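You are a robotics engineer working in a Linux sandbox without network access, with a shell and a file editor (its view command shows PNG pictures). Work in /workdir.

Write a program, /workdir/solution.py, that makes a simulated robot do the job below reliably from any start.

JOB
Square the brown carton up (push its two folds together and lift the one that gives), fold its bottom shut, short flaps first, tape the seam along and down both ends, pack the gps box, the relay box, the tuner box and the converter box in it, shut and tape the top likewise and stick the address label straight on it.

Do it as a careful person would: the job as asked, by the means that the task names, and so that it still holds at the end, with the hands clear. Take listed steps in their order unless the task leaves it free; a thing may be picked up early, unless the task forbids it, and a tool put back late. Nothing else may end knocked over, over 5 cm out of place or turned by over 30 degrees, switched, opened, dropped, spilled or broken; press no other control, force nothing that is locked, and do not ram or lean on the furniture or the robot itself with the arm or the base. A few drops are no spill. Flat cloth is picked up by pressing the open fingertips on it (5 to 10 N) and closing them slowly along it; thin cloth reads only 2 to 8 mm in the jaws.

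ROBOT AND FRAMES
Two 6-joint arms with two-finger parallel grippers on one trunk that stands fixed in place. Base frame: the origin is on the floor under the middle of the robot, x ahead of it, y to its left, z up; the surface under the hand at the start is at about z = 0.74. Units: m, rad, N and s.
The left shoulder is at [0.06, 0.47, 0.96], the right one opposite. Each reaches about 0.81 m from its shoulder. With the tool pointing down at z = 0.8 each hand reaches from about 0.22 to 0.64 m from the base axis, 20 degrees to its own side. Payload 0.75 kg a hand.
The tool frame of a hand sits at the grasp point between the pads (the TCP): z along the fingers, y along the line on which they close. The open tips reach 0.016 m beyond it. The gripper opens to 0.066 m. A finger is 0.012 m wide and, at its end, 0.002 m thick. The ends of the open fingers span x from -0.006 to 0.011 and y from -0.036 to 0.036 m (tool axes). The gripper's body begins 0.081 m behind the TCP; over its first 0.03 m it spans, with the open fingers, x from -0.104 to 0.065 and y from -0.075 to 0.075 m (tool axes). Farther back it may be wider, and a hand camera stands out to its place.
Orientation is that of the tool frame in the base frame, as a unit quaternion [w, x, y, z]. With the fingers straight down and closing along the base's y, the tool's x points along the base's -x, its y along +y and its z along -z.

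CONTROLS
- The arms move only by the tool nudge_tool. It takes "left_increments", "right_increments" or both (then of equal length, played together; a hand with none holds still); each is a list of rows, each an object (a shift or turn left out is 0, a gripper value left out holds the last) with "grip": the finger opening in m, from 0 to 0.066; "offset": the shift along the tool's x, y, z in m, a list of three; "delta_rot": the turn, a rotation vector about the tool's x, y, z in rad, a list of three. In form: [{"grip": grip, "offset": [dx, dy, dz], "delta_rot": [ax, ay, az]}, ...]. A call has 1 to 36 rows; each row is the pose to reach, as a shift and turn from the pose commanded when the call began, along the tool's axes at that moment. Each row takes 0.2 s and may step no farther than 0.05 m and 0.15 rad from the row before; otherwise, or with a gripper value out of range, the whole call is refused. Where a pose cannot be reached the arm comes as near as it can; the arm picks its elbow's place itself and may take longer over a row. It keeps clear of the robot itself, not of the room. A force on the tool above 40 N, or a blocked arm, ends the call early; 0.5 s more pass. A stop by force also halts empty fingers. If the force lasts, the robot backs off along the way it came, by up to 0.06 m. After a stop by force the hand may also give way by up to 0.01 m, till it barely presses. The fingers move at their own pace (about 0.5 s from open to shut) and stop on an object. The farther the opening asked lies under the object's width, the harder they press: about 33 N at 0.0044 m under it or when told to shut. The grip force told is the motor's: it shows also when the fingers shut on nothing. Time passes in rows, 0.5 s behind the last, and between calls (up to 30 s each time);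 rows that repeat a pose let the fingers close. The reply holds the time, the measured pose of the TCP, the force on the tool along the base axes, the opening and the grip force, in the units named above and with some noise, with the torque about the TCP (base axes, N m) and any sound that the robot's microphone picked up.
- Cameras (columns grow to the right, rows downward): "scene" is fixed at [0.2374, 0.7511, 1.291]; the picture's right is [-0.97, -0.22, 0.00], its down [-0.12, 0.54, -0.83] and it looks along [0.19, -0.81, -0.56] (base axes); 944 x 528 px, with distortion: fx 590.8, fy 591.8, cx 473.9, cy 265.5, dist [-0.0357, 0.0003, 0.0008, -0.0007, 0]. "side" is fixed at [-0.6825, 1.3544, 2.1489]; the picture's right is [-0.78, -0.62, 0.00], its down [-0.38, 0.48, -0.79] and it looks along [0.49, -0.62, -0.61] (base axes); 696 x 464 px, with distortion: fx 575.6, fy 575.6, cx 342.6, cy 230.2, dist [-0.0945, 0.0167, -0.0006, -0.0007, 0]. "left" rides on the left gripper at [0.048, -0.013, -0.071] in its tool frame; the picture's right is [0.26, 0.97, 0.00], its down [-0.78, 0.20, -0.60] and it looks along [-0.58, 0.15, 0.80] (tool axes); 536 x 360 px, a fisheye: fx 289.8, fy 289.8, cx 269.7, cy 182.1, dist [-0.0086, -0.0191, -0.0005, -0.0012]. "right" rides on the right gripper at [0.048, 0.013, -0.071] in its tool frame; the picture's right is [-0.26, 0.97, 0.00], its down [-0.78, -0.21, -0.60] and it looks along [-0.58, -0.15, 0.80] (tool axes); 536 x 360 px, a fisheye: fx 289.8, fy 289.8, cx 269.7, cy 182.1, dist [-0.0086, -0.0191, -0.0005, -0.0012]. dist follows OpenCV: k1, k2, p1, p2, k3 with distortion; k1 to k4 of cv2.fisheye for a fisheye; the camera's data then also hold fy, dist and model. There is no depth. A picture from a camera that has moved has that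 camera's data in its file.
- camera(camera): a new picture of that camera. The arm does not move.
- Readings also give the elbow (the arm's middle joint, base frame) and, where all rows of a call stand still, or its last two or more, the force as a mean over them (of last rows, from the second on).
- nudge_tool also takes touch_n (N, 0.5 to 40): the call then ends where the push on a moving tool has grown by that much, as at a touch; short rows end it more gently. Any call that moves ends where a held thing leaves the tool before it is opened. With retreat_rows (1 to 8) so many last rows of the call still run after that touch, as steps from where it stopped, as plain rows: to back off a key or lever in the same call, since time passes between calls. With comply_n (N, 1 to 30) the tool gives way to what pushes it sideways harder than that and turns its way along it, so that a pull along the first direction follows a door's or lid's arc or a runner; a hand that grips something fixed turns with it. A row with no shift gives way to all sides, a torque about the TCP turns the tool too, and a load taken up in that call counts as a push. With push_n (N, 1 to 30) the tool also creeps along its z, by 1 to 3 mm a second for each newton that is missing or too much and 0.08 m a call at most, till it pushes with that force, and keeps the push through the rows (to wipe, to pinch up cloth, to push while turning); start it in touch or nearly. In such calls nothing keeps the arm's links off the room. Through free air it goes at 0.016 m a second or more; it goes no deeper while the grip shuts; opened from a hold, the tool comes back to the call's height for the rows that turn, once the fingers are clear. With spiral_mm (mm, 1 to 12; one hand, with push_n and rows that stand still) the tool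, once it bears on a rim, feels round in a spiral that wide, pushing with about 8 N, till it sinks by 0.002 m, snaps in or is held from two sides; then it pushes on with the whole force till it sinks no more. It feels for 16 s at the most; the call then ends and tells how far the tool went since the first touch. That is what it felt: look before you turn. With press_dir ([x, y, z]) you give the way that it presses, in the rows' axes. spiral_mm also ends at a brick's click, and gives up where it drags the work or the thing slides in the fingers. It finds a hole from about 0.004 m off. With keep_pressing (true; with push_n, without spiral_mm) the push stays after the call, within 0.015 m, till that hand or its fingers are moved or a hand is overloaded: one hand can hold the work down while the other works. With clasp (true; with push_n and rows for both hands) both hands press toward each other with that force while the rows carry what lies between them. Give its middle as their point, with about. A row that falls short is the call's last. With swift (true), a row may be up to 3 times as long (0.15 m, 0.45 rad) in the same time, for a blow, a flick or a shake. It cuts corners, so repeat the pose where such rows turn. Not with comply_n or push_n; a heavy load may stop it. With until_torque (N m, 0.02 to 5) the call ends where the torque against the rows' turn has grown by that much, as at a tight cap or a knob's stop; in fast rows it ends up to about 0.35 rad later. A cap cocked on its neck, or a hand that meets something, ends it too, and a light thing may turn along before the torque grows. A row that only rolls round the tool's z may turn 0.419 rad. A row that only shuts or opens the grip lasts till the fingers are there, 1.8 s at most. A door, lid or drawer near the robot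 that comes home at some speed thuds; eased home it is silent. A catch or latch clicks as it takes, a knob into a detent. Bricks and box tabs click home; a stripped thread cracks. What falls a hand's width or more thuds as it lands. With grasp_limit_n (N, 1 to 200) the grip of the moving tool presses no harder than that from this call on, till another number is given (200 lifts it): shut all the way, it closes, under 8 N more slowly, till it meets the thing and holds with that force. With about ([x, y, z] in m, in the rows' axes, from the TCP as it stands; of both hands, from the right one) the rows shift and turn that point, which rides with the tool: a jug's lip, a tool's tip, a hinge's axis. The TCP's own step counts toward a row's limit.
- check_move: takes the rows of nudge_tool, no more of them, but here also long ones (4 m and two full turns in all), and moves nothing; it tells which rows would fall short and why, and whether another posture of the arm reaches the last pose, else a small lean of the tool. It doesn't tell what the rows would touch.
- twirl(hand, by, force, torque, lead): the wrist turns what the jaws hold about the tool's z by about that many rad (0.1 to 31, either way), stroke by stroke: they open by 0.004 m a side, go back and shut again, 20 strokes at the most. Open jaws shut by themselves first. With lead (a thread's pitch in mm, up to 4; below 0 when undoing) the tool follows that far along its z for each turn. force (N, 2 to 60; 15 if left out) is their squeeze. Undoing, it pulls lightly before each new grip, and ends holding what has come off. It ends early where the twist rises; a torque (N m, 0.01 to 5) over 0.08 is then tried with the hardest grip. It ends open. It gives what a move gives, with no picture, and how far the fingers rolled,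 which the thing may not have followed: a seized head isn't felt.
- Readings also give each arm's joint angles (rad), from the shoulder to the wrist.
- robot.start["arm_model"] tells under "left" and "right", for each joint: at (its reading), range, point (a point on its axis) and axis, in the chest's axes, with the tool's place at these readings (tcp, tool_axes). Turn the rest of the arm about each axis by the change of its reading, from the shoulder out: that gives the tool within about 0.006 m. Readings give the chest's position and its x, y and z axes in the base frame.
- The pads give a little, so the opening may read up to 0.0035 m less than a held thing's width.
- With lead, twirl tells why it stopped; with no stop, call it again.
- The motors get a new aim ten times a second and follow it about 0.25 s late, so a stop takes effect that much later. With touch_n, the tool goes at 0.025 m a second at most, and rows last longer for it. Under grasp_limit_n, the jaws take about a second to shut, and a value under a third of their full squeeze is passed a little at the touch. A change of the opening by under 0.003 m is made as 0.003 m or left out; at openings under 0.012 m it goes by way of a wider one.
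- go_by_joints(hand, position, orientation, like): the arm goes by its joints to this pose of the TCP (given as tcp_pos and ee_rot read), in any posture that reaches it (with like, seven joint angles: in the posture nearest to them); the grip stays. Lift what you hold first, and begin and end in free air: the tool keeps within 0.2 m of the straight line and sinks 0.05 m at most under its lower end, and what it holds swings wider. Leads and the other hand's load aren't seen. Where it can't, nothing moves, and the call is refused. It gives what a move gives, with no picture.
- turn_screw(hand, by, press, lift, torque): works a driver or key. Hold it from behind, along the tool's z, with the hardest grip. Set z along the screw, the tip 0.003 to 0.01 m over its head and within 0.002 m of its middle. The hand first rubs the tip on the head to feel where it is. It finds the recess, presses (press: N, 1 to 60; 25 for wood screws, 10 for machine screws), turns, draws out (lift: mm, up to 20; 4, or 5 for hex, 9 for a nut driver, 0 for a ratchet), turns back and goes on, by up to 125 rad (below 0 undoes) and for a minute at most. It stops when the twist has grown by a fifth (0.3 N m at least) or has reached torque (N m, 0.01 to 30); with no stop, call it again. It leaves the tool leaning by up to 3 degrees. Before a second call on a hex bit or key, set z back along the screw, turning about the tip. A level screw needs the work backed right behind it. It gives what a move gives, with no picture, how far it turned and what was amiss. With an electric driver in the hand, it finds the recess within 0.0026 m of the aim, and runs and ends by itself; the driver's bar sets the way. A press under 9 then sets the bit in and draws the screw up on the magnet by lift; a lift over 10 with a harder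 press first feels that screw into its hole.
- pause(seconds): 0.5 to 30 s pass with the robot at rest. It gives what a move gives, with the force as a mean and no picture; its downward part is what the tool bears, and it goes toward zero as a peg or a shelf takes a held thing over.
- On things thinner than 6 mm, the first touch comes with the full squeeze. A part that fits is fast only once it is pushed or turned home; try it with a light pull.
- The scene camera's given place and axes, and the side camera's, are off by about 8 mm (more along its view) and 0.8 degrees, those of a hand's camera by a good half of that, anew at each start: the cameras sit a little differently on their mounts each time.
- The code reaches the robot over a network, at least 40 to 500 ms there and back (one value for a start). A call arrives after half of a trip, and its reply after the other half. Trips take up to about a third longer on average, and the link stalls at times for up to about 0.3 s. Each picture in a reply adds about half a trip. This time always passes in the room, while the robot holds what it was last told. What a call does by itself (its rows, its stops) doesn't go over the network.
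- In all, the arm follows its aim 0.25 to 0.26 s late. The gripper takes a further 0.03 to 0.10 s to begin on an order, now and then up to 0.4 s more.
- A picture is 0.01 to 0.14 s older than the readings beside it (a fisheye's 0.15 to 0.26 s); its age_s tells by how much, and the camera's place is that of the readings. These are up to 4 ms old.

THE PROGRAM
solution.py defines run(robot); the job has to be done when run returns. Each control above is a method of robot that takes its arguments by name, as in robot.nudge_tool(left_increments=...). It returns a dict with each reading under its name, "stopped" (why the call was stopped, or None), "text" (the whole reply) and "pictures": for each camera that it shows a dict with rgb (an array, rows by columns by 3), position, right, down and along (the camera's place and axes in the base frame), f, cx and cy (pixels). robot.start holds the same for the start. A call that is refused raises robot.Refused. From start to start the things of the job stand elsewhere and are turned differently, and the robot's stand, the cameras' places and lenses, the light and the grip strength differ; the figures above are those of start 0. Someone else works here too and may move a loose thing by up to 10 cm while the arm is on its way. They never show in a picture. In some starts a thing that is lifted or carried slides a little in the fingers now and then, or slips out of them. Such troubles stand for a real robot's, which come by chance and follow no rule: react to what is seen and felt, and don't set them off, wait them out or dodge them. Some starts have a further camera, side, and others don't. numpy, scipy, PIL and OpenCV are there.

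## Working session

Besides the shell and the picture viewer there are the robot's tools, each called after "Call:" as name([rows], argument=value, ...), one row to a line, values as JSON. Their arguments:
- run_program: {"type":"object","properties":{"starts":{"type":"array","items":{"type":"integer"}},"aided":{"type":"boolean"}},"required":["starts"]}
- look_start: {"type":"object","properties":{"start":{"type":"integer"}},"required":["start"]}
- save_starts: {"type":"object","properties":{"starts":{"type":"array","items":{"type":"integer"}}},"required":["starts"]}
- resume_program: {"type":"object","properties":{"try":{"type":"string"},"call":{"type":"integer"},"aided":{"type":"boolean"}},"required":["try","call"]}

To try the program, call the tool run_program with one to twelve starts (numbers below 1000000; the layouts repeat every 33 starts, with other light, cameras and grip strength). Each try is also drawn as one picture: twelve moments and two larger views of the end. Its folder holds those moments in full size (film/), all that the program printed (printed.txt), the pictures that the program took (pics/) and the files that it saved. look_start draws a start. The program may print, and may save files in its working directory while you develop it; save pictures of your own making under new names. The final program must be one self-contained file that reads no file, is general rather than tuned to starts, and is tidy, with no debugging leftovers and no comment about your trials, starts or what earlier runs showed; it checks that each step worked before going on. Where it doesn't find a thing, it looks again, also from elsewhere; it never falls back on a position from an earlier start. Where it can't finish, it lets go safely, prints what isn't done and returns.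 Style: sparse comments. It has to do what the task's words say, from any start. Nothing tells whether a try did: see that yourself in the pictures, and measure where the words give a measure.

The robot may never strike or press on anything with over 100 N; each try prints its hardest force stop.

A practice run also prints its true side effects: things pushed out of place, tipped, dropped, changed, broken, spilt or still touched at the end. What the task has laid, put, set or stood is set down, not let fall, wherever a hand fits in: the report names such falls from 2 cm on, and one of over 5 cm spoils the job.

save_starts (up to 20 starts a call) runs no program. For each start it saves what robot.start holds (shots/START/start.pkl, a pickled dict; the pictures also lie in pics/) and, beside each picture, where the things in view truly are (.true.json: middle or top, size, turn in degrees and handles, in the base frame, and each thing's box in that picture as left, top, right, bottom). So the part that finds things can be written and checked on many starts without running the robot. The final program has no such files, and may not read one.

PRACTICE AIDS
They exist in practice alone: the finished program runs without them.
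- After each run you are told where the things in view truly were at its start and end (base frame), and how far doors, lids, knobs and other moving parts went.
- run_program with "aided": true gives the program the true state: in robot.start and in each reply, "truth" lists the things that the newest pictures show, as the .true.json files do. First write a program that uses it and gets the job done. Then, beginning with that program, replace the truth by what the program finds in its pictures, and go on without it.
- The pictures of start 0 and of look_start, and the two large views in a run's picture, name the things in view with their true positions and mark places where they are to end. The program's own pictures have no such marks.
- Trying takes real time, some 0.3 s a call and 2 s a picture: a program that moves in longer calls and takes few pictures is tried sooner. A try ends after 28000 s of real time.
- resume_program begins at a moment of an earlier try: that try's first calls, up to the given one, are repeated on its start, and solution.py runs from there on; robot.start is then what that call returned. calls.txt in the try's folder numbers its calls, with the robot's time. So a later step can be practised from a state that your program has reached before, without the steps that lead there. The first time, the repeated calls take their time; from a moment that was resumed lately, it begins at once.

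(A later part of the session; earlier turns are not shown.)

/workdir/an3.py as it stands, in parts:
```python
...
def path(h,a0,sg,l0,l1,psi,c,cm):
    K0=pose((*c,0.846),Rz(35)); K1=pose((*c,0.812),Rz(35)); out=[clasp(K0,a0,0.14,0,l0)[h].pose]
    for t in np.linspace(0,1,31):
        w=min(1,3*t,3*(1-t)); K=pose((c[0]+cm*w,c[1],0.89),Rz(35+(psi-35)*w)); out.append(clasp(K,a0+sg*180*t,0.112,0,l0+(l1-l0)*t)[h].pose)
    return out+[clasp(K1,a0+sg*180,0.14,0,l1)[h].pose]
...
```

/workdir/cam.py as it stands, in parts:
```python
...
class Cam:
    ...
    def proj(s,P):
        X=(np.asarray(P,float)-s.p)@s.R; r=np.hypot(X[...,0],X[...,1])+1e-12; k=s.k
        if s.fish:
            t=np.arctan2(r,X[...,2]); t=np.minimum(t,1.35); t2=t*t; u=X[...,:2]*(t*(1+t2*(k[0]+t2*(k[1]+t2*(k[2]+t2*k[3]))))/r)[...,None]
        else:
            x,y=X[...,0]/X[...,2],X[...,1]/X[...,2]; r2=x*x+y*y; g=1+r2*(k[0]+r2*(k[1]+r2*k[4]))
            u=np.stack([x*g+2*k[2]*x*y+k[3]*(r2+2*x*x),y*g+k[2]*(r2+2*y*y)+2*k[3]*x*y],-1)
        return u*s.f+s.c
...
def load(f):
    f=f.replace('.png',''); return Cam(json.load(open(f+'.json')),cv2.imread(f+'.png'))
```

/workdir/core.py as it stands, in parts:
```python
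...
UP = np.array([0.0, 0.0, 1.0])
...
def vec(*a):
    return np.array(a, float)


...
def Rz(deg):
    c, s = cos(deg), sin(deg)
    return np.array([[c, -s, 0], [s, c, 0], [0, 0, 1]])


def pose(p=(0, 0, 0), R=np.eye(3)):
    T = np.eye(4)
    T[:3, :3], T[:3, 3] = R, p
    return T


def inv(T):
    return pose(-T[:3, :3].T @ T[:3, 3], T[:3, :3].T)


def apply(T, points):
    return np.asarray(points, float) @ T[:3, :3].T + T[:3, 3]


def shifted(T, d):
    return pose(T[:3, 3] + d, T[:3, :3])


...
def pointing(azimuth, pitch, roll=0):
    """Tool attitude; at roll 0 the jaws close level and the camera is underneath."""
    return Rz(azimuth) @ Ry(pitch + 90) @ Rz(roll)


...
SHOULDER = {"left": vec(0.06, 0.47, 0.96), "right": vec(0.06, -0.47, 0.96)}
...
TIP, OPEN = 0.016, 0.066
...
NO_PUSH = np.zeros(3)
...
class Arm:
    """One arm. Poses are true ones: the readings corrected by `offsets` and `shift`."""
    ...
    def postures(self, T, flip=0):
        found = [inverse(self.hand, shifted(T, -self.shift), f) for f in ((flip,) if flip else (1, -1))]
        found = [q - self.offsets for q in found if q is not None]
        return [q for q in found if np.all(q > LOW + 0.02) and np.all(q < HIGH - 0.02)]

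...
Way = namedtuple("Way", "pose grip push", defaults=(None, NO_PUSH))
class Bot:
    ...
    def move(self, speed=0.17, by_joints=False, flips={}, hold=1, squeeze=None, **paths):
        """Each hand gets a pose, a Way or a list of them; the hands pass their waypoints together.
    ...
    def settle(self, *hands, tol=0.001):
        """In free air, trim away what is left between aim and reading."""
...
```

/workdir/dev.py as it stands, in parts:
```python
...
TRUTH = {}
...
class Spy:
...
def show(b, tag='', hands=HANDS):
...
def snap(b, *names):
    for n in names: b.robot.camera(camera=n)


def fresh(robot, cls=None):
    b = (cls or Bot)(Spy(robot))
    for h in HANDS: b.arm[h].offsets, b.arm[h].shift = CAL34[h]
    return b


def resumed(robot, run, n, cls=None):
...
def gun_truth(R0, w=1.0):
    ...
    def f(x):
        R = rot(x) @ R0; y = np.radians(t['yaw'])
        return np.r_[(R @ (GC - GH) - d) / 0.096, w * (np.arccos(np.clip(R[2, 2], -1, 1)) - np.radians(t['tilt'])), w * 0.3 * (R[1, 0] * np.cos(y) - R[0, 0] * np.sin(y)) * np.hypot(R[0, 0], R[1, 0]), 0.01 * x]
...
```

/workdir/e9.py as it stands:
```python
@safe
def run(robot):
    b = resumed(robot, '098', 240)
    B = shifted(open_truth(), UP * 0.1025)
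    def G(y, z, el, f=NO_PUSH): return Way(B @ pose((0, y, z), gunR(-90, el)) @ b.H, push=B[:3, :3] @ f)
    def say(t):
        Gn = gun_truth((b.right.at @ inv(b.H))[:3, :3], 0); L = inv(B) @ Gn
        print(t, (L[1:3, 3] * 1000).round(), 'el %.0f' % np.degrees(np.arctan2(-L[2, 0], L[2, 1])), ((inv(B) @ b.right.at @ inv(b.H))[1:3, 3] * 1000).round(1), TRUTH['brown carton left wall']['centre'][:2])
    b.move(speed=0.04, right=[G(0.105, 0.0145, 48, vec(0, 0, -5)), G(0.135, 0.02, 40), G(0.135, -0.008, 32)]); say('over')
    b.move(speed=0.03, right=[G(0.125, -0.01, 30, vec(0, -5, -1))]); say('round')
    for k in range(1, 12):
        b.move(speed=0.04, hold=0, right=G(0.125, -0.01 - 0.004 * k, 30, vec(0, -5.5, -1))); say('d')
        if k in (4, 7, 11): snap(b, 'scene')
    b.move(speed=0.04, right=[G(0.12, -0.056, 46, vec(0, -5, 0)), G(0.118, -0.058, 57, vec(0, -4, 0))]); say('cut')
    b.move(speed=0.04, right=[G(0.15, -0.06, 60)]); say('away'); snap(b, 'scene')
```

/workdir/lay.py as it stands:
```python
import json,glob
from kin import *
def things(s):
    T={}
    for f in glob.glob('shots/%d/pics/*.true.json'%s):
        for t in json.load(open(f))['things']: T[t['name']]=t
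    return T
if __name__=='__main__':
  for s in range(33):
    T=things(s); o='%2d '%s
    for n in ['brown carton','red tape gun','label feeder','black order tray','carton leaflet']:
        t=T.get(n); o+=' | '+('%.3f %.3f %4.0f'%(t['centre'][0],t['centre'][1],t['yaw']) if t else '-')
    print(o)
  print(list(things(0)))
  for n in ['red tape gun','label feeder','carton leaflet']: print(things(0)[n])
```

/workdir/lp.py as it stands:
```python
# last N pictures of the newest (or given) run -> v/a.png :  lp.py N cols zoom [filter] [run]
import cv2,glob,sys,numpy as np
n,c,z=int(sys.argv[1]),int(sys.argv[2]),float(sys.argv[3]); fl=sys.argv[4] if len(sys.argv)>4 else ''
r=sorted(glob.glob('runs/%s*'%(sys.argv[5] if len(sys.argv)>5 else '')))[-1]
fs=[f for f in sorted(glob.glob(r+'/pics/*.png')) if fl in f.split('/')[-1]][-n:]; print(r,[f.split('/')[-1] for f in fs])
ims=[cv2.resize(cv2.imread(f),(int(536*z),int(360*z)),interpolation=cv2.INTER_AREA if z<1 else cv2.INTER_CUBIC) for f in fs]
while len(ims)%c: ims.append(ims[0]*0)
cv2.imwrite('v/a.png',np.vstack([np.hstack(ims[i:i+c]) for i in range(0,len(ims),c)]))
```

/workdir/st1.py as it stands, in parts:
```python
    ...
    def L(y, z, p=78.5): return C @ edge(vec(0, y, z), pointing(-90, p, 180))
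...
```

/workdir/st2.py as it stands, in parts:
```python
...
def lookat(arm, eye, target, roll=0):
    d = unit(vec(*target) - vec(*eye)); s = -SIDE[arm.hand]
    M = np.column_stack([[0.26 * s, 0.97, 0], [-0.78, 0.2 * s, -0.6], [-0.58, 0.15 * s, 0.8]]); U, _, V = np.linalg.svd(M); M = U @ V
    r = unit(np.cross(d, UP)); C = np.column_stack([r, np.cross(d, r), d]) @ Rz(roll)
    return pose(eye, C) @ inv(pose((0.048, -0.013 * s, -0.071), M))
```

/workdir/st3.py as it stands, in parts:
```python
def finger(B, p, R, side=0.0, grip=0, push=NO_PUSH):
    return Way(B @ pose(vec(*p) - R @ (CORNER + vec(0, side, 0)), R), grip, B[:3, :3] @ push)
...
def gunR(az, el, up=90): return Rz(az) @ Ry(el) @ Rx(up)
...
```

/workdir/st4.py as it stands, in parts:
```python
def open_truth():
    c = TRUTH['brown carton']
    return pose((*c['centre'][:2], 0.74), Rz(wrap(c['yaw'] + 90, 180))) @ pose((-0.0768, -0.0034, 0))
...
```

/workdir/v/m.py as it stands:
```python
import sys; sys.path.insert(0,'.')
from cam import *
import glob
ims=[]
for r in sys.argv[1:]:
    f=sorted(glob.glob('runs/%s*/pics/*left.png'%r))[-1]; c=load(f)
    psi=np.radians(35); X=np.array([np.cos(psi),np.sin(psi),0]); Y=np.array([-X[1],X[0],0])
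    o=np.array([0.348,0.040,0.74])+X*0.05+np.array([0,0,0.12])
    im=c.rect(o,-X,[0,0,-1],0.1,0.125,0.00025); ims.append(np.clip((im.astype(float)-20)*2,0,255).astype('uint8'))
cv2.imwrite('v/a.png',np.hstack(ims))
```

View /workdir/v/a.png

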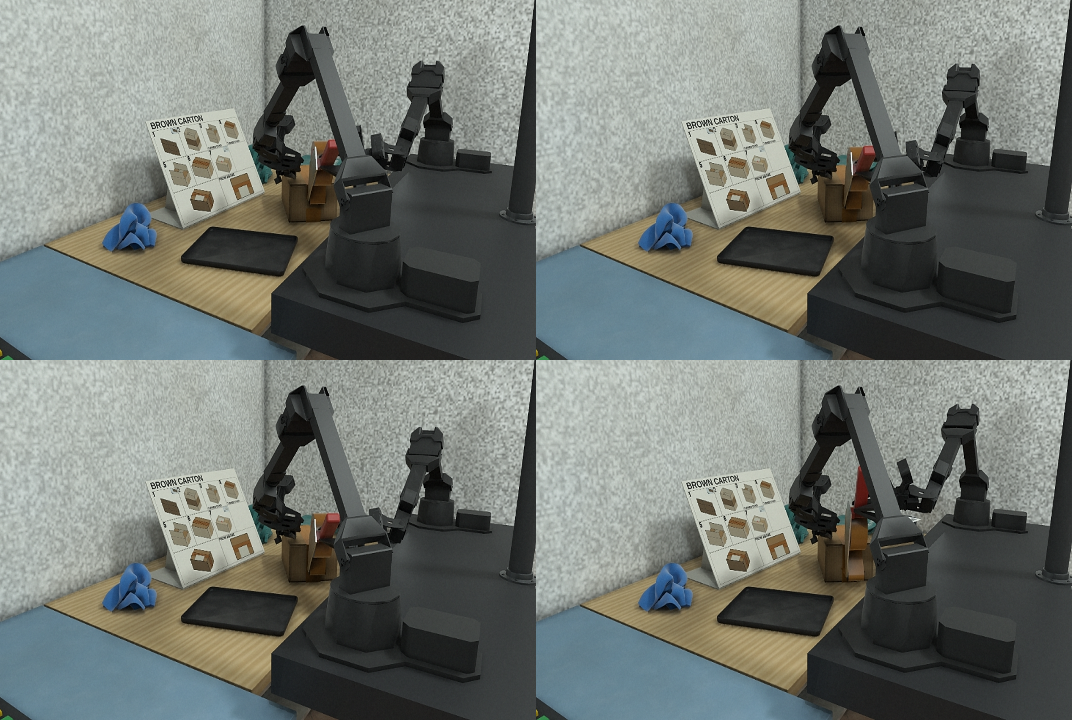

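```bash
cd /workdir && sed -e "s/'098', 240/'084', 100/" -e "s/B = shifted(open_truth(), UP \* 0.1025)/B = upright_truth()/" -e "s/range(1, 12)/range(1, 12)/" -e "s/0.004 \* k/0.006 * k/" -e "/if k in/d" -e "s/-0.056, 46/-0.078, 46/" -e "s/-0.058, 57/-0.08, 57/" -e "s/G(0.15, -0.06, 60)/G(0.15, -0.08, 60)/" -e "s/; snap(b, 'scene')//" e9.py > e10.py; ./mk st1.py st2.py st3.py st4.py e10.py; python3 dry.py 084 100 | tail -2
```

```text
away [90. 15.] el 53 [148.9 -77. ] [0.353, 0.047]
right moment 13.7@15 |q4|min 0.83@0 q3max 1.45@0 q5max 2.36@4
```

Call:
resume_program(try="084_start34", call=100, aided=true)

```text
start 34: the program ran to its end; ended at 200 s after 15 calls; force stops 0; side effects: pc carton back bottom is still touched; pc gun is still touched; picture: runs/107_start34/film.png
truly, at the start (base frame, m): brown carton middle [0.462, 0.041, 0.742], turned -86.0 degrees; gps box middle [0.508, 0.296, 0.76], turned 106.0 degrees; brown carton inside top [0.418, 0.038, 0.818], turned -86.0 degrees; relay box middle [0.475, 0.381, 0.757], turned 106.0 degrees; tuner box middle [0.39, 0.26, 0.756], turned 106.0 degrees; converter box middle [0.358, 0.347, 0.762], turned 106.0 degrees; address label middle [0.334, -0.519, 0.815], turned -104.0 degrees; brown carton back bottom flap middle [0.385, -0.115, 0.751], turned to 0.0 degrees (shut 90.0, open 0.0); brown carton front bottom flap middle [0.373, 0.034, 0.742], turned to 0.0 degrees (shut 90.0, open 0.0); brown carton left bottom flap middle [0.375, 0.07, 0.748], turned to 0.0 degrees (shut 90.0, open 0.0); brown carton right bottom flap middle [0.392, -0.15, 0.744], turned to -0.0 degrees (shut 90.0, open 0.0); black order tray middle [0.43, 0.321, 0.747], turned 106.0 degrees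; brown carton back wall middle [0.474, -0.108, 0.751], turned to 178.0 degrees (shut 90.0, open 0.0); brown carton left wall middle [0.459, 0.076, 0.748], turned to 2.0 degrees (shut 90.0, open 0.0); brown carton left top flap middle [0.544, 0.083, 0.748], turned to 0.0 degrees (shut 90.0, open 0.0); brown carton back top flap middle [0.562, -0.101, 0.751], turned to 0.0 degrees (shut 90.0, open 0.0)
truly, at the end (base frame, m): brown carton middle [0.357, -0.092, 0.866], turned -52.0 degrees; gps box middle [0.508, 0.296, 0.76], turned 106.0 degrees; brown carton inside top [0.418, -0.045, 0.911], turned -52.0 degrees; relay box middle [0.475, 0.381, 0.757], turned 106.0 degrees; tuner box middle [0.39, 0.26, 0.756], turned 106.0 degrees; converter box middle [0.358, 0.347, 0.762], turned 106.0 degrees; address label middle [0.334, -0.519, 0.815], turned -104.0 degrees; brown carton left bottom flap middle [0.374, 0.01, 0.913], turned to 90.8 degrees (shut 90.0, open 0.0); brown carton back bottom flap middle [0.452, -0.027, 0.917], turned to 90.3 degrees (shut 90.0, open 0.0); red tape gun middle [0.306, 0.102, 0.981], turned -60.0 degrees; brown carton back wall middle [0.483, -0.004, 0.866], turned to 92.6 degrees (shut 90.0, open 0.0); brown carton left wall middle [0.352, 0.041, 0.866], turned to 87.4 degrees (shut 90.0, open 0.0); brown carton front bottom flap middle [0.387, -0.069, 0.917], turned to 90.3 degrees (shut 90.0, open 0.0); brown carton left top flap middle [0.352, 0.041, 0.781], turned to 0.0 degrees (shut 90.0, open 0.0); brown carton back top flap middle [0.482, -0.005, 0.778], turned to 2.1 degrees (shut 90.0, open 0.0); brown carton front top flap middle [0.358, -0.091, 0.778], turned to 2.7 degrees (shut 90.0, open 0.0)
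truly, parts that move: brown carton back bottom flap turns from 90 (shut) to 0 (open) degrees: 0 at the start, -0.3 to 90.3 on the way, 90.3 at the end; brown carton front bottom flap turns from 90 (shut) to 0 (open) degrees: 0 at the start, -1.4 to 90.3 on the way, 90.3 at the end; brown carton left bottom flap turns from 90 (shut) to 0 (open) degrees: 0 at the start, -0.4 to 150 on the way, 90.8 at the end; brown carton right bottom flap turns from 90 (shut) to 0 (open) degrees: -0 at the start, -0.6 to 149.3 on the way, 90.3 at the end; brown carton back wall turns from 90 (shut) to 0 (open) degrees: 178 at the start, 45 to 178 on the way, 92.6 at the end; brown carton left wall turns from 90 (shut) to 0 (open) degrees: 2 at the start, 2 to 135 on the way, 87.4 at the end; brown carton left top flap turns from 90 (shut) to 0 (open) degrees: 0 at the start, 0 to 0 on the way, 0 at the end; brown carton back top flap turns from 90 (shut) to 0 (open) degrees: 0 at the start, 0 to 5.9 on the way, 2.1 at the end
EXTRA rip
over [139. -10.] el 33 [135.7 -11.7] [0.352, 0.047]
round [126. -19.] el 31 [119.3 -17.3] [0.352, 0.047]
EXTRA rip
d [127. -22.] el 32 [118.5 -16.9] [0.352, 0.047]
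d [126. -27.] el 31 [118.4 -24.3] [0.352, 0.047]
d [126. -34.] el 32 [117.8 -30.1] [0.352, 0.047]
d [126. -41.] el 32 [117.4 -36.7] [0.353, 0.047]
EXTRA rip
d [127. -48.] el 32 [117.7 -42.7] [0.353, 0.047]
d [125. -52.] el 31 [117.7 -48.1] [0.353, 0.047]
d [127. -60.] el 32 [117.5 -54.4] [0.353, 0.047]
d [125. -65.] el 32 [117.1 -60.7] [0.353, 0.047]
d [125. -71.] el 32 [117.2 -66.1] [0.353, 0.047]
d [125. -76.] el 32 [117.3 -71.9] [0.353, 0.047]
d [125. -83.] el 32 [117.3 -78.1] [0.353, 0.047]
cut [144. -77.] el 60 [125.6 -71.7] [0.352, 0.041]
away [168. -84.] el 64 [149.7 -80.7] [0.352, 0.041]
```

```bash
cd /workdir && cat > e9.py <<'E'
@safe
def run(robot):
    b = resumed(robot, '098', 240)
    B = shifted(open_truth(), UP * 0.1025)
    def G(y, z, el, f=NO_PUSH): return Way(B @ pose((0, y, z), gunR(-90, el)) @ b.H, push=B[:3, :3] @ f)
    def say(t):
        Gn = gun_truth((b.right.at @ inv(b.H))[:3, :3], 0); L = inv(B) @ Gn
        print(t, (L[1:3, 3] * 1000).round(), 'el %.0f' % np.degrees(np.arctan2(-L[2, 0], L[2, 1])), ((inv(B) @ b.right.at @ inv(b.H))[1:3, 3] * 1000).round(1))
    b.move(speed=0.04, right=[G(0.105, 0.0145, 48, vec(0, 0, -5)), G(0.135, 0.02, 40), G(0.135, -0.008, 32)]); say('over')
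    b.move(speed=0.03, right=[G(0.125, -0.01, 30, vec(0, -5, -1))]); say('round')
    for k in range(1, 7):
        b.move(speed=0.04, hold=0, right=G(0.125, -0.01 - 0.004 * k, 30, vec(0, -5.5, -1))); say('d')
    b.move(speed=0.04, right=G(0.127, -0.040, 32)); say('eased')
    b.move(speed=0.04, right=G(0.127, -0.056, 40)); say('drawn')
    for el in (46, 50, 54, 58):
        b.move(speed=0.04, right=G(0.124, -0.056, el, vec(0, -1, 0))); say('tilt')
    b.move(speed=0.04, right=[G(0.15, -0.056, 55)]); say('away')
    b.move(speed=0.08, right=[G(0.165, 0.05, 55)], left=finger(B, (0.056, 0.06, 0.003), pointing(-135, 35), push=-UP * 8)); say('off')
    b.move(right=[G(0.05, 0.07, 70), G(-0.14, 0.07, 90)], left=[finger(B, (0.056, 0.06, 0.003), pointing(-135, 35)), finger(B, (0.07, 0.09, 0.06), pointing(-135, 35))])
    b.move(left=Way(shifted(b.left.goal, vec(-0.03, 0.06, 0.06)), OPEN))
    b.move(by_joints=True, left=lookat(b.left, apply(B, (0.06, 0.25, 0.1)), apply(B, (0, 0.11, 0.0))))
    snap(b, 'left')
E
./mk st1.py st2.py st3.py st4.py e9.py
```

```text
(no output)
```

Call:
resume_program(try="098_start34", call=240, aided=true)

```text
start 34: the program ran to its end; ended at 527 s after 20 calls; force stops 0; side effects: pc gun is still touched; picture: runs/108_start34/film.png
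truly, at the start (base frame, m): brown carton middle [0.462, 0.041, 0.742], turned -86.0 degrees; gps box middle [0.508, 0.296, 0.76], turned 106.0 degrees; brown carton inside top [0.418, 0.038, 0.818], turned -86.0 degrees; relay box middle [0.475, 0.381, 0.757], turned 106.0 degrees; tuner box middle [0.39, 0.26, 0.756], turned 106.0 degrees; converter box middle [0.358, 0.347, 0.762], turned 106.0 degrees; address label middle [0.334, -0.519, 0.815], turned -104.0 degrees; brown carton back bottom flap middle [0.385, -0.115, 0.751], turned to 0.0 degrees (shut 90.0, open 0.0); brown carton front bottom flap middle [0.373, 0.034, 0.742], turned to 0.0 degrees (shut 90.0, open 0.0); brown carton left bottom flap middle [0.375, 0.07, 0.748], turned to 0.0 degrees (shut 90.0, open 0.0); brown carton right bottom flap middle [0.392, -0.15, 0.744], turned to -0.0 degrees (shut 90.0, open 0.0); black order tray middle [0.43, 0.321, 0.747], turned 106.0 degrees; brown carton back wall middle [0.474, -0.108, 0.751], turned to 178.0 degrees (shut 90.0, open 0.0); brown carton left wall middle [0.459, 0.076, 0.748], turned to 2.0 degrees (shut 90.0, open 0.0); brown carton left top flap middle [0.544, 0.083, 0.748], turned to 0.0 degrees (shut 90.0, open 0.0); brown carton back top flap middle [0.562, -0.101, 0.751], turned to 0.0 degrees (shut 90.0, open 0.0)
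truly, at the end (base frame, m): brown carton middle [0.473, -0.006, 0.792], turned -55.0 degrees; address label middle [0.334, -0.519, 0.815], turned -104.0 degrees; red tape gun middle [0.522, -0.208, 1.052], turned 55.0 degrees; brown carton left top flap middle [0.371, 0.01, 0.839], turned to 90.3 degrees (shut 90.0, open 0.0); brown carton left wall middle [0.348, 0.04, 0.792], turned to 87.5 degrees (shut 90.0, open 0.0); brown carton front top flap middle [0.442, -0.027, 0.843], turned to 90.3 degrees (shut 90.0, open 0.0); brown carton back top flap middle [0.382, -0.077, 0.843], turned to 90.1 degrees (shut 90.0, open 0.0); brown carton back wall middle [0.35, -0.098, 0.792], turned to 92.5 degrees (shut 90.0, open 0.0); brown carton back bottom flap middle [0.382, -0.077, 0.742], turned to 90.0 degrees (shut 90.0, open 0.0); black order tray middle [0.43, 0.321, 0.747], turned 106.0 degrees; carton leaflet middle [0.74, 0.08, 0.873], turned -95.0 degrees; teal t-shirt middle [0.779, -0.283, 0.775], its own corners (two of the hem, then the upper outer ends) [[0.86, -0.288, 0.742], [0.784, -0.306, 0.741], [0.763, -0.185, 0.741], [0.84, -0.356, 0.743]], the middle of its top edge [0.687, -0.231, 0.742], 17% lying open
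truly, parts that move: brown carton back bottom flap turns from 90 (shut) to 0 (open) degrees: 0 at the start, 0 to 90 on the way, 90 at the end; brown carton front bottom flap turns from 90 (shut) to 0 (open) degrees: 0 at the start, 0 to 90 on the way, 90 at the end; brown carton left bottom flap turns from 90 (shut) to 0 (open) degrees: 0 at the start, 0 to 89.7 on the way, 89.7 at the end; brown carton right bottom flap turns from 90 (shut) to 0 (open) degrees: -0 at the start, -0 to -0 on the way, -0 at the end; brown carton back wall turns from 90 (shut) to 0 (open) degrees: 178 at the start, 92.5 to 178 on the way, 92.5 at the end; brown carton left wall turns from 90 (shut) to 0 (open) degrees: 2 at the start, 2 to 87.5 on the way, 87.5 at the end; brown carton left top flap turns from 90 (shut) to 0 (open) degrees: 0 at the start, 0 to 90.3 on the way, 90.3 at the end; brown carton back top flap turns from 90 (shut) to 0 (open) degrees: 0 at the start, 0 to 90.3 on the way, 90.1 at the end
over [135.  -7.] el 32 [133.9  -9.1]
EXTRA rip
round [127. -17.] el 32 [120.2 -11.2]
EXTRA rip
d [127. -22.] el 32 [118.8 -15.4]
d [126. -25.] el 32 [118.9 -20.3]
d [128. -32.] el 32 [118.5 -25. ]
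d [128. -36.] el 32 [118.5 -29. ]
EXTRA rip
d [126. -39.] el 32 [117.9 -33.3]
d [127. -44.] el 32 [117.6 -36.1]
eased [133. -49.] el 35 [123.6 -41.6]
drawn [136. -66.] el 43 [125.6 -59.3]
EXTRA snap
tilt [127. -65.] el 48 [117.1 -58.8]
tilt [132. -63.] el 52 [119.6 -57.9]
tilt [135. -60.] el 56 [123.4 -57. ]
tilt [137. -59.] el 60 [127.6 -55.9]
away [163. -60.] el 59 [150.5 -57.1]
off [175.  44.] el 58 [165.6  47.1]
```

```bash
cd /workdir && python3 v/m.py 104 108
```

```text
(no output)
```

View /workdir/v/a.png

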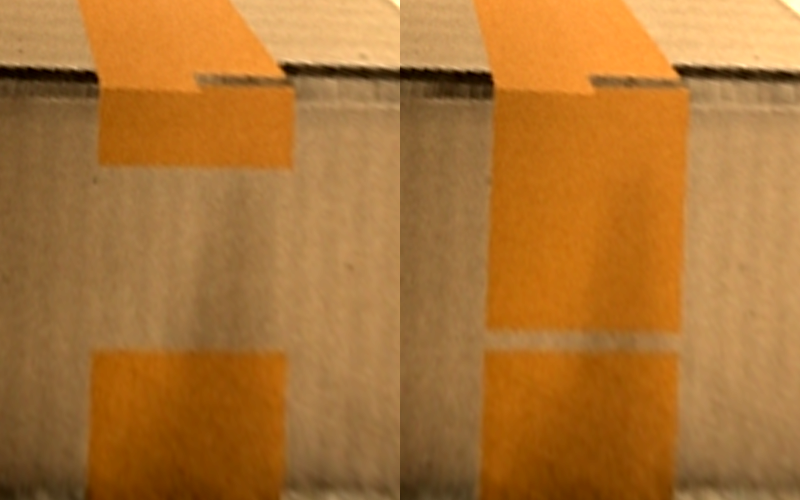

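```bash
cd /workdir
cat > v/g.py <<'E'
import sys; sys.path.insert(0,'.')
from cam import *
import pickle, glob
D=pickle.load(open('runs/026_start34/calib.pkl','rb'))
import lay
T=lay.things(1); print([ (k,v) for k,v in T.items() if 'label' in k or 'feeder' in k])
O=np.array(T['address label']['centre'])
best=[]
for i,d in enumerate(D):
    p=d[2]; c=Cam(p,p['rgb'][...,::-1].copy()); uv=c.proj(O); dd=np.linalg.norm(c.p-O); v=(c.p-O)/dd
    if 30<uv[0]<500 and 20<uv[1]<330: best.append((round(dd,2),round(v[2],2),i,uv.round()))
print(sorted(best)[:8])
ims=[]
for _,_,i,uv in sorted(best)[:4]:
    im=D[i][2]['rgb'][...,::-1]; x,y=int(np.clip(uv[0],100,436)),int(np.clip(uv[1],70,290))
    ims.append(cv2.resize((255*(im[y-70:y+70,x-100:x+100]/255.)**0.7).astype('uint8'),None,fx=2.5,fy=2.5,interpolation=cv2.INTER_CUBIC))
cv2.imwrite('v/a.png',np.vstack([np.hstack(ims[:2]),np.hstack(ims[2:])]))
E
python3 v/g.py; python3 - <<'E'
import lay,numpy as np
for s in range(33):
    T=lay.things(s); l=T.get('address label'); f=[v for k,v in T.items() if 'feeder' in k]; g=T.get('red tape gun')
    print(s, l and (l['centre'][:2],l['yaw']), f and (f[0]['centre'][:2]), g and (g['centre'][:2],g['yaw']), end=' | ' if s%2==0 else '\n')
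E
```

```text
[('address label', {'name': 'address label', 'centre': [0.335, -0.519, 0.815], 'size': [0.076, 0.114, 0.0], 'yaw': -104.0, 'tilt': 0, 'foot_top_z': [0.814, 0.816]})]
[(np.float64(0.55), np.float64(0.46), 25, array([450., 175.])), (np.float64(0.65), np.float64(0.31), 14, array([421.,  63.])), (np.float64(0.72), np.float64(0.22), 7, array([289.,  20.])), (np.float64(0.75), np.float64(0.31), 17, array([498., 272.])), (np.float64(0.79), np.float64(0.28), 5, array([33., 51.])), (np.float64(0.82), np.float64(0.29), 9, array([395.,  96.])), (np.float64(0.82), np.float64(0.36), 4, array([ 72., 147.])), (np.float64(0.83), np.float64(0.2), 0, array([121., 225.]))]
0 ([0.342, -0.528], -90.0) [] None | 1 ([0.335, -0.519], -104.0) [] ([0.431, -0.304], -2.0)
2 ([0.356, -0.589], -78.0) [] ([0.544, -0.408], -6.0) | 3 ([0.342, -0.528], -90.0) [] None
4 ([0.326, -0.479], -83.0) [] None | 5 ([0.342, -0.478], -90.0) [] None
6 ([0.421, -0.525], -96.0) [] None | 7 ([0.333, -0.476], -84.0) [] ([0.448, -0.29], -8.0)
8 ([0.444, -0.521], -84.0) [] None | 9 ([0.41, -0.482], -100.0) [] ([0.559, -0.29], -7.0)
10 ([0.373, -0.498], -95.0) [] None | 11 ([0.358, -0.545], -102.0) [] None
12 ([0.432, -0.503], -113.0) [] None | 13 ([0.346, -0.504], -94.0) [] None
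14 ([0.33, -0.518], -92.0) [] None | 15 ([0.342, -0.578], -90.0) [] None
16 ([0.404, -0.479], -104.0) [] None | 17 ([0.448, -0.494], -85.0) [] None
18 ([0.342, -0.478], -90.0) [] None | 19 ([0.371, -0.496], -83.0) [] None
20 ([0.328, -0.473], -96.0) [] None | 21 ([0.346, -0.498], -72.0) [] None
22 ([0.338, -0.482], -121.0) [] None | 23 ([0.327, -0.485], -113.0) [] None
24 ([0.401, -0.503], -95.0) [] None | 25 ([0.377, -0.506], -72.0) [] None
26 ([0.336, -0.515], -97.0) [] None | 27 ([0.332, -0.503], -86.0) [] None
28 ([0.384, -0.556], -79.0) [] None | 29 ([0.392, -0.478], -90.0) [] None
30 ([0.318, -0.558], -104.0) [] ([0.413, -0.374], 0.0) | 31 ([0.328, -0.511], -75.0) [] None
32 ([0.424, -0.515], -81.0) [] None | 
```

View /workdir/v/a.png

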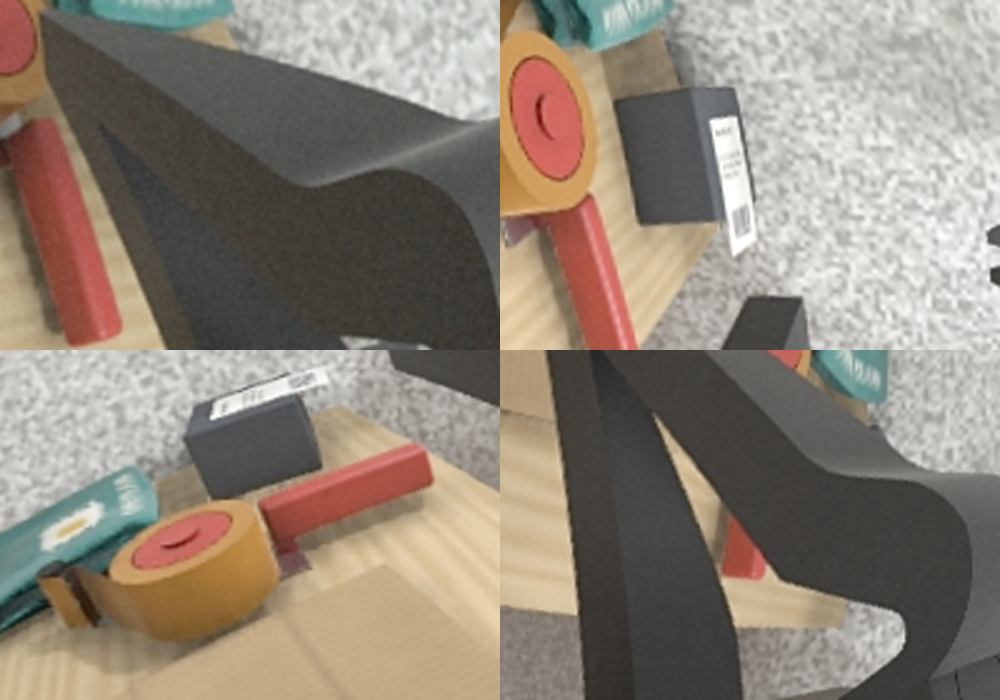

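```bash
cd /workdir && cat > v/g.py <<'E'
import sys; sys.path.insert(0,'.')
from cam import *
import pickle, glob
D=pickle.load(open('runs/026_start34/calib.pkl','rb'))+pickle.load(open('runs/026_start0/calib.pkl','rb'))
O=np.array([0.72,0.06,0.82]); best=[]
for i,d in enumerate(D[:44]):
    p=d[2]; c=Cam(p,p['rgb'][...,::-1].copy()); uv=c.proj(O); dd=np.linalg.norm(c.p-O)
    if 60<uv[0]<480 and 40<uv[1]<200: best.append((round(dd,2),i,uv.round()))
print(sorted(best)[:5])
im=cv2.imread('start0/pics/000_scene.png')
a=cv2.resize(cv2.imread('shots/0/pics/000_scene.png')[130:340,150:360],None,fx=2.5,fy=2.5,interpolation=cv2.INTER_CUBIC)
_,i,uv=sorted(best)[0]; im=D[i][2]['rgb'][...,::-1]; x,y=int(np.clip(uv[0],105,431)),int(np.clip(uv[1],105,255))
b=cv2.resize(im[y-105:y+105,x-105:x+105],None,fx=2.5,fy=2.5,interpolation=cv2.INTER_CUBIC)
cv2.imwrite('v/a.png',np.hstack([a,b]))
E
python3 v/g.py; python3 -c "
import json;d=json.load(open('shots/0/pics/000_scene.true.json'));d=d if isinstance(d,list) else d.get('things',d)
print([t for t in d if 'goal' in str(t)][:6])" | cut -c1-900
```

```text
[(np.float64(0.34), 43, array([460.,  79.])), (np.float64(0.37), 10, array([ 62., 174.])), (np.float64(0.42), 9, array([102.,  71.])), (np.float64(0.45), 8, array([176., 195.])), (np.float64(0.46), 19, array([213., 110.]))]
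[]
```

View /workdir/v/a.png

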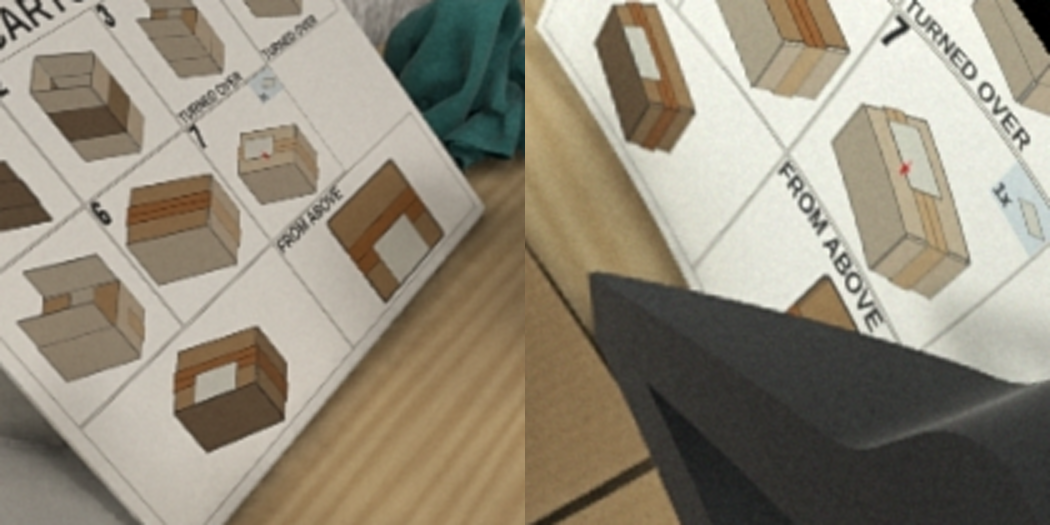

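View /workdir/start0/pics/000_side.png

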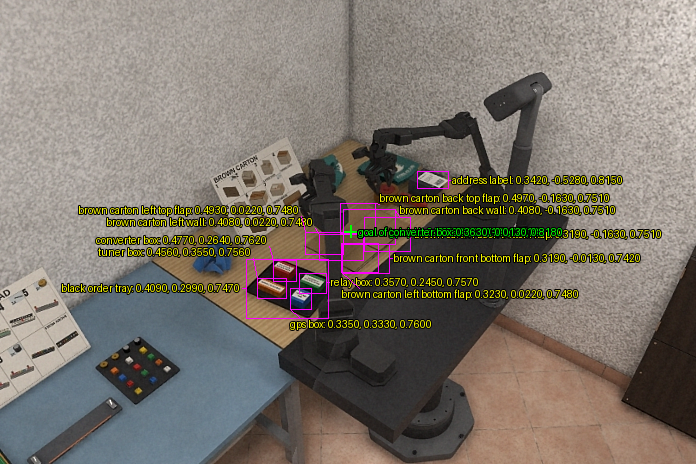

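```bash
cd /workdir && cat > v/l.py <<'E'
import sys; sys.path.insert(0,'.')
exec(open('core.py').read())
import lay
R=Arm('right')
L=[lay.things(s)['address label'] for s in range(33)]
for d in (-110,-90,-70,-50,-35,35,50,70,90,110):
    row=''
    for p in (10,25,40,55):
        for roll in (90,-90):
            n=0; rr=[]
            for l in L:
                a=l['yaw']+90; c=vec(*l['centre'])+Rz(a)@vec(-0.044,-0.015*np.sign(d),0)
                T=pose(c,pointing(a+d,p,roll)); w=T[:3,3]-0.2*T[:3,2]
                r=norm((w-SHOULDER['right'])[:2])
                low=[apply(T,(x,y,z)) for x,y in ((-0.104,0.02),(-0.104,-0.02),(0.065,0),(0.02,0.075),(0.02,-0.075),(-0.02,0.075),(-0.02,-0.075)) for z in (-0.081,-0.111)]+[w-UP*0.035]
                ok=all(P[2]>0.745 and not(P[0]<0.205 and P[2]<0.838 and P[1]>-0.62) for P in low)
                n+=bool(R.postures(T)) and r>0.16 and ok
            row+=' %2d'%n
        row+=' |'
    print('%4d'%d,row)
E
python3 v/l.py
```

```text
-110  30 33 | 30 33 | 33 33 | 33 33 |
 -90  17 30 | 18 33 | 33 33 | 33 33 |
 -70  10 19 | 12 29 | 30 30 | 33 33 |
 -50   8 12 |  9 17 | 16 16 | 29 29 |
 -35   7  7 |  9 12 | 12 12 | 21 21 |
  35   7  4 | 15 10 | 15 15 | 29 29 |
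  50  13  8 | 19 12 | 19 19 | 31 31 |
  70  19 13 | 31 14 | 31 31 | 33 33 |
  90  30 19 | 33 19 | 33 33 | 33 33 |
 110  33 29 | 33 29 | 33 33 | 33 33 |
```

```bash
cd /workdir && cat > e11.py <<'E'
def lab(t=''):
    l = TRUTH['address label']; print('   label', t, (vec(*l['centre']) * 1000).round(), l['yaw'], l['tilt'], l['size'], l['foot_top_z'])
@safe
def run(robot):
    b = fresh(robot)
    l = TRUTH['address label']; L = pose(l['centre'], Rz(l['yaw'] + 90))
    R = pointing(90, 20, 90)
    T = L @ pose(vec(-0.046, -0.012, 0) - R @ vec(0.0025, 0, TIP), R)
    b.move(left=Way(shifted(b.left.goal, UP * 0.05), OPEN), right=shifted(b.right.goal, UP * 0.05))
    b.move(by_joints=True, right=Way(pose((0.36, -0.55, 1.0), pointing(30, 60, 45)), 0.035))
    b.move(by_joints=True, right=shifted(T @ pose((0, 0, -0.06)), UP * 0.08))
    b.move(by_joints=True, left=lookat(b.left, (0.3, 0.0, 0.95), (0.32, -0.5, 0.82)))
    b.move(right=shifted(T, L[:3, 1] * -0.05)); b.settle('right'); snap(b, 'right'); lab('before'); show(b, 'before')
    b.move(speed=0.05, right=T); b.settle('right'); snap(b, 'right'); lab('in'); show(b, 'in')
    b.move(hold=5, squeeze=15, right=Way(T, 0)); snap(b, 'right'); lab('shut'); show(b, 'shut'); print(b.right.width)
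    b.move(speed=0.04, right=shifted(T, UP * 0.02)); snap(b, 'right'); lab('up'); show(b, 'up')
    b.move(speed=0.08, right=shifted(T, UP * 0.08)); snap(b, 'right', 'left'); lab('up'); show(b, 'up2')
E
./mk st1.py st2.py st3.py st4.py e11.py; python3 dry.py | cut -c1-150 | grep -v '\[[0-9]* t' | grep -v label
```

```text
0.0
left moment 11.9@10 |q4|min 1.34@0 q3max 2.64@10 q5max 0.71@2
right moment 10.7@2 |q4|min 1.06@3 q3max 0.83@18 q5max 1.37@18
```

Call:
run_program(starts=[34], aided=true)

```text
start 34: the program ran to its end; ended at 10 s after 6 calls; force stops 1, the hardest at 40 N; side effects: none; picture: runs/109_start34/film.png
truly, at the start (base frame, m): brown carton middle [0.462, 0.041, 0.742], turned -86.0 degrees; gps box middle [0.508, 0.296, 0.76], turned 106.0 degrees; brown carton inside top [0.418, 0.038, 0.818], turned -86.0 degrees; relay box middle [0.475, 0.381, 0.757], turned 106.0 degrees; tuner box middle [0.39, 0.26, 0.756], turned 106.0 degrees; converter box middle [0.358, 0.347, 0.762], turned 106.0 degrees; address label middle [0.334, -0.519, 0.815], turned -104.0 degrees; brown carton back bottom flap middle [0.385, -0.115, 0.751], turned to 0.0 degrees (shut 90.0, open 0.0); brown carton front bottom flap middle [0.373, 0.034, 0.742], turned to 0.0 degrees (shut 90.0, open 0.0); brown carton left bottom flap middle [0.375, 0.07, 0.748], turned to 0.0 degrees (shut 90.0, open 0.0); brown carton right bottom flap middle [0.392, -0.15, 0.744], turned to -0.0 degrees (shut 90.0, open 0.0); black order tray middle [0.43, 0.321, 0.747], turned 106.0 degrees; brown carton back wall middle [0.474, -0.108, 0.751], turned to 178.0 degrees (shut 90.0, open 0.0); brown carton left wall middle [0.459, 0.076, 0.748], turned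 to 2.0 degrees (shut 90.0, open 0.0); brown carton left top flap middle [0.544, 0.083, 0.748], turned to 0.0 degrees (shut 90.0, open 0.0); brown carton back top flap middle [0.562, -0.101, 0.751], turned to 0.0 degrees (shut 90.0, open 0.0)
truly, at the end (base frame, m): brown carton middle [0.462, 0.041, 0.742], turned -86.0 degrees; gps box middle [0.508, 0.296, 0.76], turned 106.0 degrees; brown carton inside top [0.418, 0.038, 0.818], turned -86.0 degrees; relay box middle [0.475, 0.381, 0.757], turned 106.0 degrees; tuner box middle [0.39, 0.26, 0.756], turned 106.0 degrees; converter box middle [0.358, 0.347, 0.762], turned 106.0 degrees; address label middle [0.334, -0.519, 0.815], turned -104.0 degrees; label feeder middle [0.36, -0.526, 0.777], turned -104.0 degrees; folded teal t-shirt middle [0.593, -0.511, 0.771], turned -89.0 degrees; folded teal t-shirt middle [0.601, -0.506, 0.75], turned -91.0 degrees; red tape gun middle [0.431, -0.304, 0.769], turned -2.0 degrees; black order tray middle [0.43, 0.321, 0.747], turned 106.0 degrees; brown carton left bottom flap middle [0.375, 0.07, 0.748], turned to 0.0 degrees (shut 90.0, open 0.0); brown carton left wall middle [0.459, 0.076, 0.748], turned to 2.0 degrees (shut 90.0, open 0.0); brown carton front bottom flap middle [0.373, 0.034, 0.742], turned to 0.0 degrees (shut 90.0, open 0.0)
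truly, parts that move: brown carton back bottom flap turns from 90 (shut) to 0 (open) degrees: 0 at the start, 0 to 0 on the way, 0 at the end; brown carton front bottom flap turns from 90 (shut) to 0 (open) degrees: 0 at the start, 0 to 0 on the way, 0 at the end; brown carton left bottom flap turns from 90 (shut) to 0 (open) degrees: 0 at the start, 0 to 0 on the way, 0 at the end; brown carton right bottom flap turns from 90 (shut) to 0 (open) degrees: -0 at the start, -0 to -0 on the way, -0 at the end; brown carton back wall turns from 90 (shut) to 0 (open) degrees: 178 at the start, 178 to 178 on the way, 178 at the end; brown carton left wall turns from 90 (shut) to 0 (open) degrees: 2 at the start, 2 to 2 on the way, 2 at the end; brown carton left top flap turns from 90 (shut) to 0 (open) degrees: 0 at the start, 0 to 0 on the way, 0 at the end; brown carton back top flap turns from 90 (shut) to 0 (open) degrees: 0 at the start, 0 to 0 on the way, 0 at the end
EXTRA the force on the tool passed its limit at 40 N (the readings are from after the stop); the commanded pose is now the measured one
['410,run', '655,run', '292,move', '266,play'] <run_path>.Failed: stopped in row 3 (right hand): the force on the tool passed its limit at 40 N (the readings are from after the stop); the commanded pose is now the measured one
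```

```bash
cd /workdir && python3 lp.py 6 3 0.75
```

```text
runs/109_start34 ['000_left.png', '000_right.png', '000_scene.png', '000_side.png']
```

View /workdir/v/a.png

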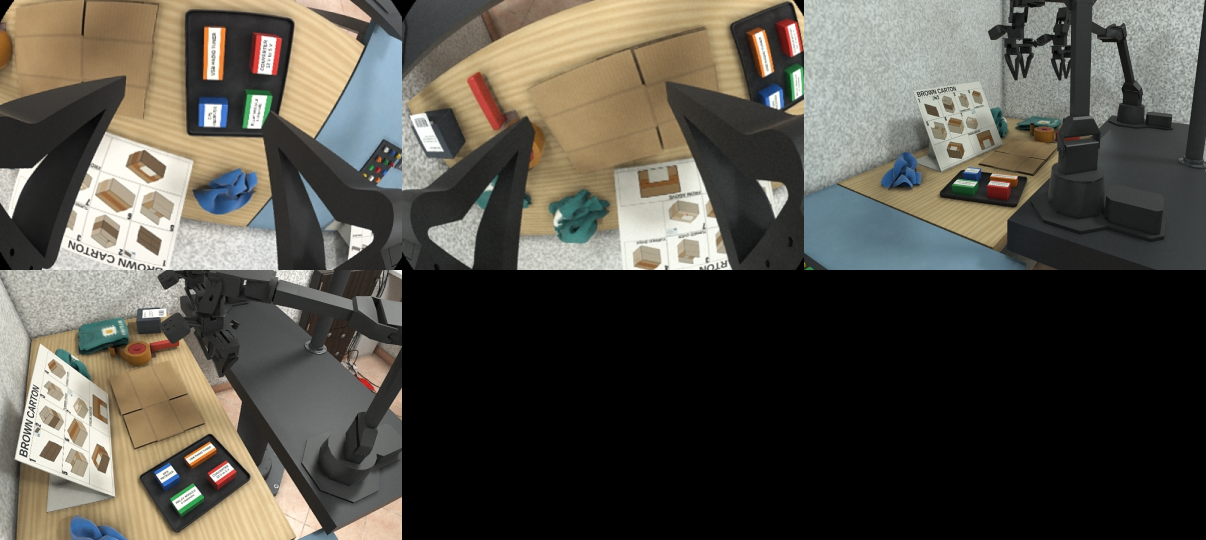

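```bash
cd /workdir && python3 - <<'E'
s=open('e11.py').read()
s=s.replace("pointing(90, 20, 90)","pointing(-85, 30, -90)").replace("vec(-0.046, -0.012, 0)","vec(-0.047, 0.018, 0)").replace("pose((0.36, -0.55, 1.0), pointing(30, 60, 45)), 0.035","pose((0.33, -0.36, 1.0), pointing(-40, 60, -45)), 0.03").replace("L[:3, 1] * -0.05","L[:3, 1] * 0.04")
open('e11.py','w').write(s)
E
./mk st1.py st2.py st3.py st4.py e11.py; Q="right 0 100" python3 dry.py | cut -c1-150 | grep -v '\[[0-9]* t' | grep -v label
```

```text
0.0
left moment 11.9@8 |q4|min 1.34@0 q3max 2.64@8 q5max 0.71@2
right moment 10.7@2 |q4|min 1.22@3 q3max 0.73@17 q5max 1.21@17
1 [ 1.07  0.36  1.08 -0.    1.71  1.06]
3 [ 0.92  0.11  1.4  -0.23  1.62  0.94]
3 [ 0.82 -0.09  1.79 -0.39  1.42  0.86]
3 [ 0.73 -0.29  2.17 -0.54  1.23  0.77]
6 [ 0.69  0.05  2.11 -0.6   1.52  0.92]
14 [ 0.65  0.38  2.14 -0.63  1.54  1.1 ]
```

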